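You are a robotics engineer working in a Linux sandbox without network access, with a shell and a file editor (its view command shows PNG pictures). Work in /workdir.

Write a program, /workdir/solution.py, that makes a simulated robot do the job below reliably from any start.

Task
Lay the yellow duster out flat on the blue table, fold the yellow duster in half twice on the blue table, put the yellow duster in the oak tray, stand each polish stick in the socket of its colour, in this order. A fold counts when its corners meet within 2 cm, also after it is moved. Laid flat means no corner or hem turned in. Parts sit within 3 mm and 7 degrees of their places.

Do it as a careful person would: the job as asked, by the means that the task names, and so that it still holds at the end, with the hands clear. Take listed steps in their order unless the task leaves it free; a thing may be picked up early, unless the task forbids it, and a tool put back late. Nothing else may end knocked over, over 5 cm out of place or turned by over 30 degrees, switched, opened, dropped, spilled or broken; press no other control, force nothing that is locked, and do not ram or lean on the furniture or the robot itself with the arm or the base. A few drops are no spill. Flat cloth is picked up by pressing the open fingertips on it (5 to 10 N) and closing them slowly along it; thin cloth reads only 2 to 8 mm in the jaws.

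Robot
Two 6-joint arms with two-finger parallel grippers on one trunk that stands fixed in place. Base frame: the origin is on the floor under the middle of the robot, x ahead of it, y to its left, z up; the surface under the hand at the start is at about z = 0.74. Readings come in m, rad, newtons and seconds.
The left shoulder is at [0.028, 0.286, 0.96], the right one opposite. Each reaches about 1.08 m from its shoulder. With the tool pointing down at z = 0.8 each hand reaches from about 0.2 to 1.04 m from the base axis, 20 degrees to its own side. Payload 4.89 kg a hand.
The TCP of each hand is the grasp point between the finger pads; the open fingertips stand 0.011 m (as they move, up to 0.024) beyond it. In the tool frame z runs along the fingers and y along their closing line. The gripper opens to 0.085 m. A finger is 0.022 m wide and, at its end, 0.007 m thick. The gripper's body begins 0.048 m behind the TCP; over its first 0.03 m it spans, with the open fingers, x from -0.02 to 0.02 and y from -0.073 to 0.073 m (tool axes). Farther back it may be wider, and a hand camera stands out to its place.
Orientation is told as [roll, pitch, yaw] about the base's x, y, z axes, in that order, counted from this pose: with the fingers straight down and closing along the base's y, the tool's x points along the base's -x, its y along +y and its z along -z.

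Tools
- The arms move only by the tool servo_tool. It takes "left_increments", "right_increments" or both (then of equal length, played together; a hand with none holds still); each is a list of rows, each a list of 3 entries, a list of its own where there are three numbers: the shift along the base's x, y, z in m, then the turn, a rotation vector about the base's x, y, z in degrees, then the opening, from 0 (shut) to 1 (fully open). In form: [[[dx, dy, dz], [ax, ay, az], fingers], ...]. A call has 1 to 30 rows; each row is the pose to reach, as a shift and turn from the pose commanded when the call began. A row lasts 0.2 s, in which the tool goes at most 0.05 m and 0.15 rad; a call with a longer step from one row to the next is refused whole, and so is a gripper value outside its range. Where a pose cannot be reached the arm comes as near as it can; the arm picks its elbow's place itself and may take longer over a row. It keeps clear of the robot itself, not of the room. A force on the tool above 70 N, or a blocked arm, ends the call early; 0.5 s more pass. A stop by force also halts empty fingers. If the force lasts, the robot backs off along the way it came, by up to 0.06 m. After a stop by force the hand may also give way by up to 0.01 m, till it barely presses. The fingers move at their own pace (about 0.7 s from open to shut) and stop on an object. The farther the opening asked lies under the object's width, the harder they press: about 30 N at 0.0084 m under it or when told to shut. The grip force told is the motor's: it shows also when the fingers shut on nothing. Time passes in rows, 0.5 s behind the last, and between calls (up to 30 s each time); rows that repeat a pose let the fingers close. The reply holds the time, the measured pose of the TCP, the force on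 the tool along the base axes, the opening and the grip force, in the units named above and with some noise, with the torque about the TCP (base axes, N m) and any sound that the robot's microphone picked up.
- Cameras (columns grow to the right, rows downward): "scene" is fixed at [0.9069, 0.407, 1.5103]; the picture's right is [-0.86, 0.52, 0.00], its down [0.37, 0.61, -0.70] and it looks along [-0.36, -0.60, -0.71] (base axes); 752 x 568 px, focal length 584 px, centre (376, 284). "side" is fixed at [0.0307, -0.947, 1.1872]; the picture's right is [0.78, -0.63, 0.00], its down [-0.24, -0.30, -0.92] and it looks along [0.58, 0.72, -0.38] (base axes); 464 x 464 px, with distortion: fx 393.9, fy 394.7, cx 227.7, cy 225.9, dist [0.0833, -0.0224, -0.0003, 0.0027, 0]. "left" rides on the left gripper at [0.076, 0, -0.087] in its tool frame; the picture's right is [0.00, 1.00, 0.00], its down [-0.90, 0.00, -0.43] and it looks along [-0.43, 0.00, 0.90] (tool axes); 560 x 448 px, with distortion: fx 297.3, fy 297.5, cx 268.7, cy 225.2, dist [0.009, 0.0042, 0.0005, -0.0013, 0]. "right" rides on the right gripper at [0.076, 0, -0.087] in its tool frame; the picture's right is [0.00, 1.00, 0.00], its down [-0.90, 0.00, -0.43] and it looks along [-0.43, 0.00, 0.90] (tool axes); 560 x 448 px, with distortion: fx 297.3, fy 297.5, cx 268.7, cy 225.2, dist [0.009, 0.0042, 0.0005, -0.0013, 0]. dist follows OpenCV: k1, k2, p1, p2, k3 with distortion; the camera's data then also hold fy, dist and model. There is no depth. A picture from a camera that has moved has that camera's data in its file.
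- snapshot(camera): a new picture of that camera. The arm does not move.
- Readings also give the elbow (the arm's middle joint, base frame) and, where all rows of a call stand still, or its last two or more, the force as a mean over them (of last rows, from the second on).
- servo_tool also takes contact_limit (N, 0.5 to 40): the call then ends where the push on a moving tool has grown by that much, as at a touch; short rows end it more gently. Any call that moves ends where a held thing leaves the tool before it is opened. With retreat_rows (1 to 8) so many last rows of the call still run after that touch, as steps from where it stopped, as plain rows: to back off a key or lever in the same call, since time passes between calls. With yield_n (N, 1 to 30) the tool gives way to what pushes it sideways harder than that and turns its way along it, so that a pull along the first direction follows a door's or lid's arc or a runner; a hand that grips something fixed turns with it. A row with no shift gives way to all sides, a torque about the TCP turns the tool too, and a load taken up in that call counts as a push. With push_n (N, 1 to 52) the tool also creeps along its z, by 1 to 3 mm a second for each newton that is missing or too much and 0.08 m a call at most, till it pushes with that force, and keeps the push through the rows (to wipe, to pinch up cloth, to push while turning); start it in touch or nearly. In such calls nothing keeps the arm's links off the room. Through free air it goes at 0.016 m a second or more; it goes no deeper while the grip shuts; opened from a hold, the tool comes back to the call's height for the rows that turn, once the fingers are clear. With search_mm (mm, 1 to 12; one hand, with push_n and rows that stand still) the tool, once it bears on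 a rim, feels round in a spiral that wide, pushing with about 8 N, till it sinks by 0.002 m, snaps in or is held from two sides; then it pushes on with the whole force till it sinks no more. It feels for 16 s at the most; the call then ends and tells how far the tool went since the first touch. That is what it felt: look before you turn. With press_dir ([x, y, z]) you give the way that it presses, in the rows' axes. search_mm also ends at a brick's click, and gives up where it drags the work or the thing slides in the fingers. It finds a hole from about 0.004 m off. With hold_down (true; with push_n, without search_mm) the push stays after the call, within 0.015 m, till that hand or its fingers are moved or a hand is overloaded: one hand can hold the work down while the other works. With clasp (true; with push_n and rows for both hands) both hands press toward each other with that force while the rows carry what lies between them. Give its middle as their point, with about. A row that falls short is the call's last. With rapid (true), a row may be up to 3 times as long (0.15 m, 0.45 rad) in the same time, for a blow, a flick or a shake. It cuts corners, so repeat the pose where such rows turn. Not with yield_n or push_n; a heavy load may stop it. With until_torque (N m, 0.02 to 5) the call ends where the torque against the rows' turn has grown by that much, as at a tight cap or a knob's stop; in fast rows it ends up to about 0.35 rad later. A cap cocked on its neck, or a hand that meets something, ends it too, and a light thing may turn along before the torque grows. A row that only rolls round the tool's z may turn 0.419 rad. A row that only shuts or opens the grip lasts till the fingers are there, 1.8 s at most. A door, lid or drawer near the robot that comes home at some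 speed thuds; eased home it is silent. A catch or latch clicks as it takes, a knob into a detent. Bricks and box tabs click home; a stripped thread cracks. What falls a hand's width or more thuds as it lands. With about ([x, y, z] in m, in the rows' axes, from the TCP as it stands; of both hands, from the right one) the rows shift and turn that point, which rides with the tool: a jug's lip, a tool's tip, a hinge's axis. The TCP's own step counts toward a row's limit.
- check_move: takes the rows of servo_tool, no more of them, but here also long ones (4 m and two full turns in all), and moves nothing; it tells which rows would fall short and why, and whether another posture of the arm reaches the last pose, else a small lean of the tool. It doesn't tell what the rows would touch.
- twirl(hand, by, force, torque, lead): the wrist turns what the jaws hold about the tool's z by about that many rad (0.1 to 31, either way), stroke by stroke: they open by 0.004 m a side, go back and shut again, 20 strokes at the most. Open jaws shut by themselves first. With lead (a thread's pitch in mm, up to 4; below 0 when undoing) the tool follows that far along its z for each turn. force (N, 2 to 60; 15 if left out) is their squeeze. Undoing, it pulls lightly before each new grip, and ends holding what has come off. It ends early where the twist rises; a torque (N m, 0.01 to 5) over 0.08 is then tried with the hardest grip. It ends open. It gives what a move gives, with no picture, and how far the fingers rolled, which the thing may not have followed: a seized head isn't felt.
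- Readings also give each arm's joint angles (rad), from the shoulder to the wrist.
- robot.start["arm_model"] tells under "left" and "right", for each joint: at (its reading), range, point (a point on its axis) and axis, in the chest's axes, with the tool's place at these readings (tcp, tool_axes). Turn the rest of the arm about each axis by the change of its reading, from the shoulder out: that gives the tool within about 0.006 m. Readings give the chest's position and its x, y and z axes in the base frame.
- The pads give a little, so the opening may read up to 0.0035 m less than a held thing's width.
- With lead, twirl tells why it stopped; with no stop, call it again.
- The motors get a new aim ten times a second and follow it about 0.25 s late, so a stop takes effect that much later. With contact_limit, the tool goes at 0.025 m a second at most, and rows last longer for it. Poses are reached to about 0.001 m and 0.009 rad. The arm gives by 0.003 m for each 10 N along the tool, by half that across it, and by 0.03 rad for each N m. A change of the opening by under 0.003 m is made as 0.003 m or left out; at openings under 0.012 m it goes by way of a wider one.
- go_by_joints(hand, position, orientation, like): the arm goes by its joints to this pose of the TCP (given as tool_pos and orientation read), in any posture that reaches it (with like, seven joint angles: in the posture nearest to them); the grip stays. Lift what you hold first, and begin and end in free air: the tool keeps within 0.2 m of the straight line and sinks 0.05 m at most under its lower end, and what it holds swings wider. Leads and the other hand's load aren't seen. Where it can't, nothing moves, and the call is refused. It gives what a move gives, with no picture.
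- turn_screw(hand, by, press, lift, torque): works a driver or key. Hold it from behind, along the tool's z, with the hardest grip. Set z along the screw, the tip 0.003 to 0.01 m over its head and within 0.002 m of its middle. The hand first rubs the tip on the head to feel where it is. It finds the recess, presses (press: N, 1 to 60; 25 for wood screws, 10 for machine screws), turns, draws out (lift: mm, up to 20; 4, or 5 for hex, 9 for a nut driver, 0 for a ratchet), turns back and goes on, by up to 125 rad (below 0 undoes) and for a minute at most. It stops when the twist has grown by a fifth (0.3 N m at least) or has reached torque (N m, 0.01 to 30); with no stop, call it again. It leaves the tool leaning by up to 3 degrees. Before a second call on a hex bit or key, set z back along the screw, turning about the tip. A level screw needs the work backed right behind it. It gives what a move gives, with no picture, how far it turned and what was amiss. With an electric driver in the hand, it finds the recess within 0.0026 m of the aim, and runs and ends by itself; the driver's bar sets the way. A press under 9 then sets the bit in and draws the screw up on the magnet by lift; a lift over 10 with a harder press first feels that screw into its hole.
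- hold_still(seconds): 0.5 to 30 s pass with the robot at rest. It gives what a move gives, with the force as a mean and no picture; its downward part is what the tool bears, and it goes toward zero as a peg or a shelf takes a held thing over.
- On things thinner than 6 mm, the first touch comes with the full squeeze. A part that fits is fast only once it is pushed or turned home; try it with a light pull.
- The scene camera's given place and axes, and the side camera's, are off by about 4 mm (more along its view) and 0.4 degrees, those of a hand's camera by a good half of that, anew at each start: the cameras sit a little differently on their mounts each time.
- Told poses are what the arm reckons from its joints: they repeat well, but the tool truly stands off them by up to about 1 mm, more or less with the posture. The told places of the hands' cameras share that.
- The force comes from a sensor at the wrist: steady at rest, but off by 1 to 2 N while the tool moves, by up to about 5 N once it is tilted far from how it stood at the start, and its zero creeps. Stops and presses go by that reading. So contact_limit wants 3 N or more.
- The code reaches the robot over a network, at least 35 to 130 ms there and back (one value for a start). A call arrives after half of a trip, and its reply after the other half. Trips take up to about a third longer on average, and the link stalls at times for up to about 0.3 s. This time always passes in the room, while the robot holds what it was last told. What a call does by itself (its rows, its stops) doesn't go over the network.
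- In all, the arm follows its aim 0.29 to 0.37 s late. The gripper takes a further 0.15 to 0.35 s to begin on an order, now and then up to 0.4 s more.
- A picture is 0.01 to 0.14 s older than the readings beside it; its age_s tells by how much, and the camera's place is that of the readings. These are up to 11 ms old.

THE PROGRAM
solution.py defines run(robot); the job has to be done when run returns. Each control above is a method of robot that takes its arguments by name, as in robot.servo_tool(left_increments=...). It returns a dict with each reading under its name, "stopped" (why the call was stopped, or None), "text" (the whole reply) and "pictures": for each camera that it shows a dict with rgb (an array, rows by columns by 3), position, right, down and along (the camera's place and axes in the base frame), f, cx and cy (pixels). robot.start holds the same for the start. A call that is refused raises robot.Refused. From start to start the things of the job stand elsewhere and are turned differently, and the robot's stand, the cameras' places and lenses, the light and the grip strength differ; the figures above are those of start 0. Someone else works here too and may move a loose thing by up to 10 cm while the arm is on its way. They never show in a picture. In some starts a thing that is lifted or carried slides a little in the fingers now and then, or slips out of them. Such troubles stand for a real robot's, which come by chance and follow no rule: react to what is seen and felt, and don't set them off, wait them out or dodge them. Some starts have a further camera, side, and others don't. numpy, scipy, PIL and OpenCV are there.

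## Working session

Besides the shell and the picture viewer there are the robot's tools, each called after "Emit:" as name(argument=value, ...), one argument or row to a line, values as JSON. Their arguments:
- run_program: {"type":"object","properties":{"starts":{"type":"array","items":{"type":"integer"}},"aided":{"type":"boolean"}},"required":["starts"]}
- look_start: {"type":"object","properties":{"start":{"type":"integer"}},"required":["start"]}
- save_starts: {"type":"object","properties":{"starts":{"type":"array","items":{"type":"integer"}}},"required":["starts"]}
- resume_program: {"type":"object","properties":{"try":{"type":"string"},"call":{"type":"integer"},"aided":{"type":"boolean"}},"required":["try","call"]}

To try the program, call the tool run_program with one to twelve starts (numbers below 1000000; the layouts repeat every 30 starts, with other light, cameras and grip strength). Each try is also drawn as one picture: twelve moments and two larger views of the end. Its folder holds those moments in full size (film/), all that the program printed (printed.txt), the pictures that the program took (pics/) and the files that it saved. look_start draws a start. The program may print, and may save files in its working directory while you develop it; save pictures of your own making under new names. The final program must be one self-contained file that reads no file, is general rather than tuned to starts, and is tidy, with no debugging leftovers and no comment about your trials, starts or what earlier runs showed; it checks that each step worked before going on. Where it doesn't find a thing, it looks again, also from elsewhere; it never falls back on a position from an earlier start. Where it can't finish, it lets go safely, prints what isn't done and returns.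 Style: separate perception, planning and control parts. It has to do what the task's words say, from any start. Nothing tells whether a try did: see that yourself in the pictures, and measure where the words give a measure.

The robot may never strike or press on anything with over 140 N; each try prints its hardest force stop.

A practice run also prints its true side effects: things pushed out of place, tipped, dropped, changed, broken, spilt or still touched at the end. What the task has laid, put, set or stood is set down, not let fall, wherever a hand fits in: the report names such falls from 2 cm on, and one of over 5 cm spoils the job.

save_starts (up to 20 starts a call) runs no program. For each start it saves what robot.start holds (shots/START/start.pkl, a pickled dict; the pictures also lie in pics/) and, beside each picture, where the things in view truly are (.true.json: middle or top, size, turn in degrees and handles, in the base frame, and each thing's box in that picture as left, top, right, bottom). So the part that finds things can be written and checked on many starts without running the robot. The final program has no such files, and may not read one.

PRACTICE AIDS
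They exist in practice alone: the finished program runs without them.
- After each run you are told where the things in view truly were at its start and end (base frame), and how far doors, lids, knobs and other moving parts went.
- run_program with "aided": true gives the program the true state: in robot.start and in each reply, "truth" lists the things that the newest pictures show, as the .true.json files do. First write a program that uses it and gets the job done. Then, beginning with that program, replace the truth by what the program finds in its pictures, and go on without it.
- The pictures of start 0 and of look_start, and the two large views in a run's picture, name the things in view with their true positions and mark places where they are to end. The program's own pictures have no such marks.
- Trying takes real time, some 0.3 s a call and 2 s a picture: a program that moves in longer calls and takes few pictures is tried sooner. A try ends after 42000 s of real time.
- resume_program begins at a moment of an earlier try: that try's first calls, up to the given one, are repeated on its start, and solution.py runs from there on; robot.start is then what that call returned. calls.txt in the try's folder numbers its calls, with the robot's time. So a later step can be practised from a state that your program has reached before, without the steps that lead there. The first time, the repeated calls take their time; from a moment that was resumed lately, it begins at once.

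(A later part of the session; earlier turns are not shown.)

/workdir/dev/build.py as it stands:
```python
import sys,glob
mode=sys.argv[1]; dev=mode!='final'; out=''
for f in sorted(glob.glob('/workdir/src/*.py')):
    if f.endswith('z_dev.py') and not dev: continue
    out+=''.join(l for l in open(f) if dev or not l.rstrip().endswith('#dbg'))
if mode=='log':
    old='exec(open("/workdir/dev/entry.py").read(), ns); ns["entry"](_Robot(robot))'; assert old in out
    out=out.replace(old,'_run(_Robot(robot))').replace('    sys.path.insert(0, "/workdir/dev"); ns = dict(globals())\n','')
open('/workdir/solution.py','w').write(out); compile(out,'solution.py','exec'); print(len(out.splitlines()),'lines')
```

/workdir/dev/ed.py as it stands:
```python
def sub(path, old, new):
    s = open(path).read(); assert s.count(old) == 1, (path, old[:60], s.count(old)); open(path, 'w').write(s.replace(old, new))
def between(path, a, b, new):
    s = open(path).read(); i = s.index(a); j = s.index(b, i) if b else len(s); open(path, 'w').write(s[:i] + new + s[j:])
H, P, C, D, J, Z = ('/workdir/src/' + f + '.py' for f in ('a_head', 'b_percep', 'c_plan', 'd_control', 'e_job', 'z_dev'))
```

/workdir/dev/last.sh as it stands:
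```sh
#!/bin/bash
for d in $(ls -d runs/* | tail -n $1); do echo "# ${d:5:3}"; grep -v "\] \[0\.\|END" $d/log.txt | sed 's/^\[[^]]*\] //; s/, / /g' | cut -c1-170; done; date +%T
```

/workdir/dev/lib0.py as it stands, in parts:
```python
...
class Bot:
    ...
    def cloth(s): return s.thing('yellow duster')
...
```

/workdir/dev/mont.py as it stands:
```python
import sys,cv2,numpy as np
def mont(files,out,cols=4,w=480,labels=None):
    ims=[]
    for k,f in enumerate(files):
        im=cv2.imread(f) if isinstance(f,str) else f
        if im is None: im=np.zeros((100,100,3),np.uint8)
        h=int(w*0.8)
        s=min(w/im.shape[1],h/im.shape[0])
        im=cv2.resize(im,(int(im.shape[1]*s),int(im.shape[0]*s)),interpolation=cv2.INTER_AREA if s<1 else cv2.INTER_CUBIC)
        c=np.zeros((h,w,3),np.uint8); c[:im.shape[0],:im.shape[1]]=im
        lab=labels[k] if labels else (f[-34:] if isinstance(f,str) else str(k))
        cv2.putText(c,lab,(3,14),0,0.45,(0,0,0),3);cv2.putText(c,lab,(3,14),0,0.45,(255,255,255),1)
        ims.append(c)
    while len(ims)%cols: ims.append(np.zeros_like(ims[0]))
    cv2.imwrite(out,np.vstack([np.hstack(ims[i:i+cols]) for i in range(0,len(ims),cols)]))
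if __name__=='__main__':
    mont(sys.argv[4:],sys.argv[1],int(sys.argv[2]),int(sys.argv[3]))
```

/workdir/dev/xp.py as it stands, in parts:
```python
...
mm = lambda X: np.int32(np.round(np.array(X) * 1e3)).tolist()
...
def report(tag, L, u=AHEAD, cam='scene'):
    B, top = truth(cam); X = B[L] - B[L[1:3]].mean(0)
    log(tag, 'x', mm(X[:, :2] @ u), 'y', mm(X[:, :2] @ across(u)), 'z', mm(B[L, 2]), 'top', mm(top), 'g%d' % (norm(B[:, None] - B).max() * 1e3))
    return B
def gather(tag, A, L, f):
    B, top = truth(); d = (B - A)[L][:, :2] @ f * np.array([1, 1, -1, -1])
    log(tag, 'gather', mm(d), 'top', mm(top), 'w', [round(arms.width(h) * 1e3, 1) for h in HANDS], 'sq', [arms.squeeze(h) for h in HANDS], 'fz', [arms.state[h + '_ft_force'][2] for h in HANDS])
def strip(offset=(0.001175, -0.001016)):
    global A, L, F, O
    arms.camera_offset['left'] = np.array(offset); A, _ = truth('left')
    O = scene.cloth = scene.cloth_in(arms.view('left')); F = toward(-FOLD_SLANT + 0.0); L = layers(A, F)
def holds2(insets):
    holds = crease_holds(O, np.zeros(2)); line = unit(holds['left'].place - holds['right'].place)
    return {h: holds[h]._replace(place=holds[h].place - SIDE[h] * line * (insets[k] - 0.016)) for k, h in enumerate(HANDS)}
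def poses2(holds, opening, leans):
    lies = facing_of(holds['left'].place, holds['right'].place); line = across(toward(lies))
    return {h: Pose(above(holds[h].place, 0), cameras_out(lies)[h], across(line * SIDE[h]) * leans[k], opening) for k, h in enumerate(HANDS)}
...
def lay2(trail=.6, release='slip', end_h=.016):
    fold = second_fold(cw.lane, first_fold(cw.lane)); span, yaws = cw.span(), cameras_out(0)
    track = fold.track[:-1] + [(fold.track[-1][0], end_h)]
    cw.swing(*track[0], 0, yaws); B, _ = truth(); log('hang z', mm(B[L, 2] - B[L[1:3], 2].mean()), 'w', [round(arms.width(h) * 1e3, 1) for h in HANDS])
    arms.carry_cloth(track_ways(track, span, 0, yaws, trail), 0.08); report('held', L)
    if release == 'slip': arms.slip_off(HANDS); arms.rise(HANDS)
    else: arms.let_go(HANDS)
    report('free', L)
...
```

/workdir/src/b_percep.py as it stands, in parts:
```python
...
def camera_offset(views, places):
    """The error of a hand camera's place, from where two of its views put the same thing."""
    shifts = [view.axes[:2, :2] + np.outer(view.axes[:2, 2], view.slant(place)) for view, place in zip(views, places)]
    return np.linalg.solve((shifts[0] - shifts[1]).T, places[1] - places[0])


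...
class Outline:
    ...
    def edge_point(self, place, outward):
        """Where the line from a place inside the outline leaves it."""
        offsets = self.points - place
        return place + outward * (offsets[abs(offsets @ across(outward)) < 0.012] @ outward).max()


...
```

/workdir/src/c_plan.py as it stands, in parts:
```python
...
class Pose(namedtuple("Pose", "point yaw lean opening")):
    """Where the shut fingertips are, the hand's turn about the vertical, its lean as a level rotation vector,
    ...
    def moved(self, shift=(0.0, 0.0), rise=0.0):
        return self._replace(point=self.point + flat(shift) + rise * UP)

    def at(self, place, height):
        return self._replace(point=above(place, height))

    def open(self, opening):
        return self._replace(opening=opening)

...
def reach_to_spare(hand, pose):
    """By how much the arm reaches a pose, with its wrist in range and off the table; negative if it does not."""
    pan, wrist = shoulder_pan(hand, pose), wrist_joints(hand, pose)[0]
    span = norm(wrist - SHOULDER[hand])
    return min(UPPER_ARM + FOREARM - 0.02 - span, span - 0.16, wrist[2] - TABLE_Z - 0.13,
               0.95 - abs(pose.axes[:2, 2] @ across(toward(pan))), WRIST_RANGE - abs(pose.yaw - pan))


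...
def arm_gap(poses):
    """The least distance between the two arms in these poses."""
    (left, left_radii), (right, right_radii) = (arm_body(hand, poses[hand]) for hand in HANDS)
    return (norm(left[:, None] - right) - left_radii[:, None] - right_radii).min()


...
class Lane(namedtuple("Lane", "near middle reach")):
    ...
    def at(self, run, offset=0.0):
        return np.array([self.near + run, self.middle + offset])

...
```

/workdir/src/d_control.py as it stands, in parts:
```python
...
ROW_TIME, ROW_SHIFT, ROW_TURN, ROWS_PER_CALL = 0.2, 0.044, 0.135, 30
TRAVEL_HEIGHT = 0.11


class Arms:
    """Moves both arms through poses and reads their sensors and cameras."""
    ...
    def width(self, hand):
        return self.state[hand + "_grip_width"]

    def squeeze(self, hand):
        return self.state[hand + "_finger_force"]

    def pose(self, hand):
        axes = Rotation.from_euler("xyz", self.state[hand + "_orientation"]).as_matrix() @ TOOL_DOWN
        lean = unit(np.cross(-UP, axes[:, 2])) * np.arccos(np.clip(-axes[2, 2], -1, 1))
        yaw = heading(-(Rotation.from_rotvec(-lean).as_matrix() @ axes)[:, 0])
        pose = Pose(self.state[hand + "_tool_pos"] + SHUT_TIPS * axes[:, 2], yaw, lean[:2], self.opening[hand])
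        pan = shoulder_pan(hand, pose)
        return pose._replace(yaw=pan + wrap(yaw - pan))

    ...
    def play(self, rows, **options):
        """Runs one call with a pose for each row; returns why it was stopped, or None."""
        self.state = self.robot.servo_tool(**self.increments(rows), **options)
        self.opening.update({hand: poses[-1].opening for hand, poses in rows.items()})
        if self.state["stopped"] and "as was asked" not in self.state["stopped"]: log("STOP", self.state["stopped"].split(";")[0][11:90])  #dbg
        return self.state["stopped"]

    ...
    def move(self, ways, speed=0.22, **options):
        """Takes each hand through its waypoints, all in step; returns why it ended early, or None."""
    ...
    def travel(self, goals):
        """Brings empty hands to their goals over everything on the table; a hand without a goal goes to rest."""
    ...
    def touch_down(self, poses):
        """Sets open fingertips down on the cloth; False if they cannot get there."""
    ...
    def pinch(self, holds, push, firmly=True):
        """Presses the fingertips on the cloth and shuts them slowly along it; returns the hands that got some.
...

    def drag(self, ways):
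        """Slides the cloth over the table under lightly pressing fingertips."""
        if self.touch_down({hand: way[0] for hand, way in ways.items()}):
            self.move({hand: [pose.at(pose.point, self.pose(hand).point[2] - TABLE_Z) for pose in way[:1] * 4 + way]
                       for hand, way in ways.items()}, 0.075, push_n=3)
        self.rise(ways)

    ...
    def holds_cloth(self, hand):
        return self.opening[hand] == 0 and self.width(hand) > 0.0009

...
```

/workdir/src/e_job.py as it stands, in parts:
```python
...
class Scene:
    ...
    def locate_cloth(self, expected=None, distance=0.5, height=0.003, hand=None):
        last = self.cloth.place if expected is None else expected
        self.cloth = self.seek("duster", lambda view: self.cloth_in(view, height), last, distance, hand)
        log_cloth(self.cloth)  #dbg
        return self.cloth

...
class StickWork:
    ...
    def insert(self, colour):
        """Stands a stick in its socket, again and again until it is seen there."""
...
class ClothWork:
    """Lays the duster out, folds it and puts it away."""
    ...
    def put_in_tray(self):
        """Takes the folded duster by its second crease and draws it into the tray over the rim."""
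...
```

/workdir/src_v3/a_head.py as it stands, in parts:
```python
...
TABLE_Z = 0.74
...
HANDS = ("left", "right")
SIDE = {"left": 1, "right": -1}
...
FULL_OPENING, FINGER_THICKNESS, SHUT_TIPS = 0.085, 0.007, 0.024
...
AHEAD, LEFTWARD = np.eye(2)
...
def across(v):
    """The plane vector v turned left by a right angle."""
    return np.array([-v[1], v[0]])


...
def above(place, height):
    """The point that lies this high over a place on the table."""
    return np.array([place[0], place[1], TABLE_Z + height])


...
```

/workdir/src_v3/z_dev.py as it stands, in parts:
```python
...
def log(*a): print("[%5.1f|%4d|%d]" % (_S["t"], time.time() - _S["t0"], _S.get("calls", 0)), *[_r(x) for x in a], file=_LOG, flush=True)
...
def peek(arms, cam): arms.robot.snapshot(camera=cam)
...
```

```bash
cd /workdir && ls runs | tail -3 && cat dev/queue.txt; sed -n '/^def pinch2/,/^VERB/p' dev/xp.py
```

```text
044_start26
045_start26
046_start26
def pinch2(hands, opening, push, gath, extra, step=.006):
    start = {h: arms.pose(h) for h in hands}; until = opening - 2 * gath
    for k in range(3):
        n = int((max(min(arms.width(h), opening) for h in hands) - until) / step) + 2
        ws = {h: [min(arms.width(h), opening)] * 7 + list(np.linspace(min(arms.width(h), opening), until, n)[1:]) + [until] for h in hands}
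        if not arms.play({h: [arms.pose(h).open(w) for w in ws[h]] for h in hands}, push_n=push): break
    if VERB: gather('gath', A, L, F)
    up = {h: arms.pose(h).moved(rise=push * .0003 + extra) for h in hands}
    arms.play({h: [up[h].open(w) for w in [until] * 2 + list(np.arange(until - .006, .0135, -.006)) + [0, 0, 0]] for h in hands})
    if VERB: gather('shut', A, L, F); log('h', [mm(arms.pose(h).point[2] - TABLE_Z) for h in hands])
VERB = True
```

```bash
cd /workdir && python3 - <<'EOF'
import re,glob
for r in ('034','036'):
    out=[]
    for d in sorted(glob.glob('runs/%s_start*'%r)):
        for sec in open(d+'/log.txt').read().split('FLAT')[1:]:
            sec=re.split('AGAIN|TRAY',sec)[0]
            t=[(float(m[1]),int(m[2])) for m in re.finditer(r'true open ([\d.]+) top (\d+)',sec)]
            out.append('%s:%s|%s'%(d.split('start')[1],[x[1] for x in t if .42<x[0]<.7][:1],[x[1] for x in t if x[0]<.35]))
    print(r,' '.join(out).replace(', ',','))
EOF
python3 dev/mont.py v/a.jpg 3 520 runs/045_start26/film/11*.png $(ls runs/045_start26/p*_scene.png | tail -2)
```

```text
034 0:[18]|[19,19,23] 1:[16]|[19,19,24] 10:[18]|[23,23,24] 13:[15]|[21,21,24] 20:[17]|[19,19,24] 27:[18]|[20,20,25] 3:[18]|[22] 5:[23]|[31] 8:[20]|[19,19,23] 9:[16]|[29]
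036 26:[7]|[30] 26:[11]|[23] 28:[10]|[19] 28:[23]|[19] 29:[13]|[18] 29:[20]|[24] 31:[12]|[18] 34:[7]|[14] 34:[15]|[38] 35:[13]|[17] 35:[7]|[21] 36:[9]|[27] 36:[12]|[21] 37:[12]|[13] 37:[13]|[19] 38:[8]|[44] 38:[10]|[17,17,27,27] 40:[7]|[18] 40:[18]|[16,16,39,39] 62:[13]|[50] 69:[11]|[16] 69:[19]|[23,23,44,44]
```

View /workdir/v/a.jpg

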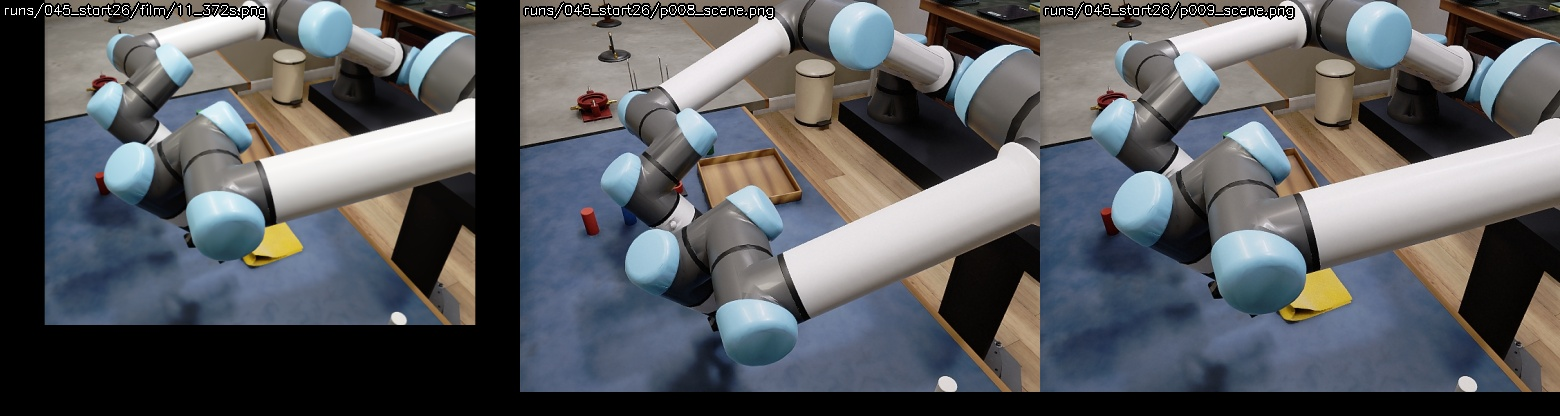

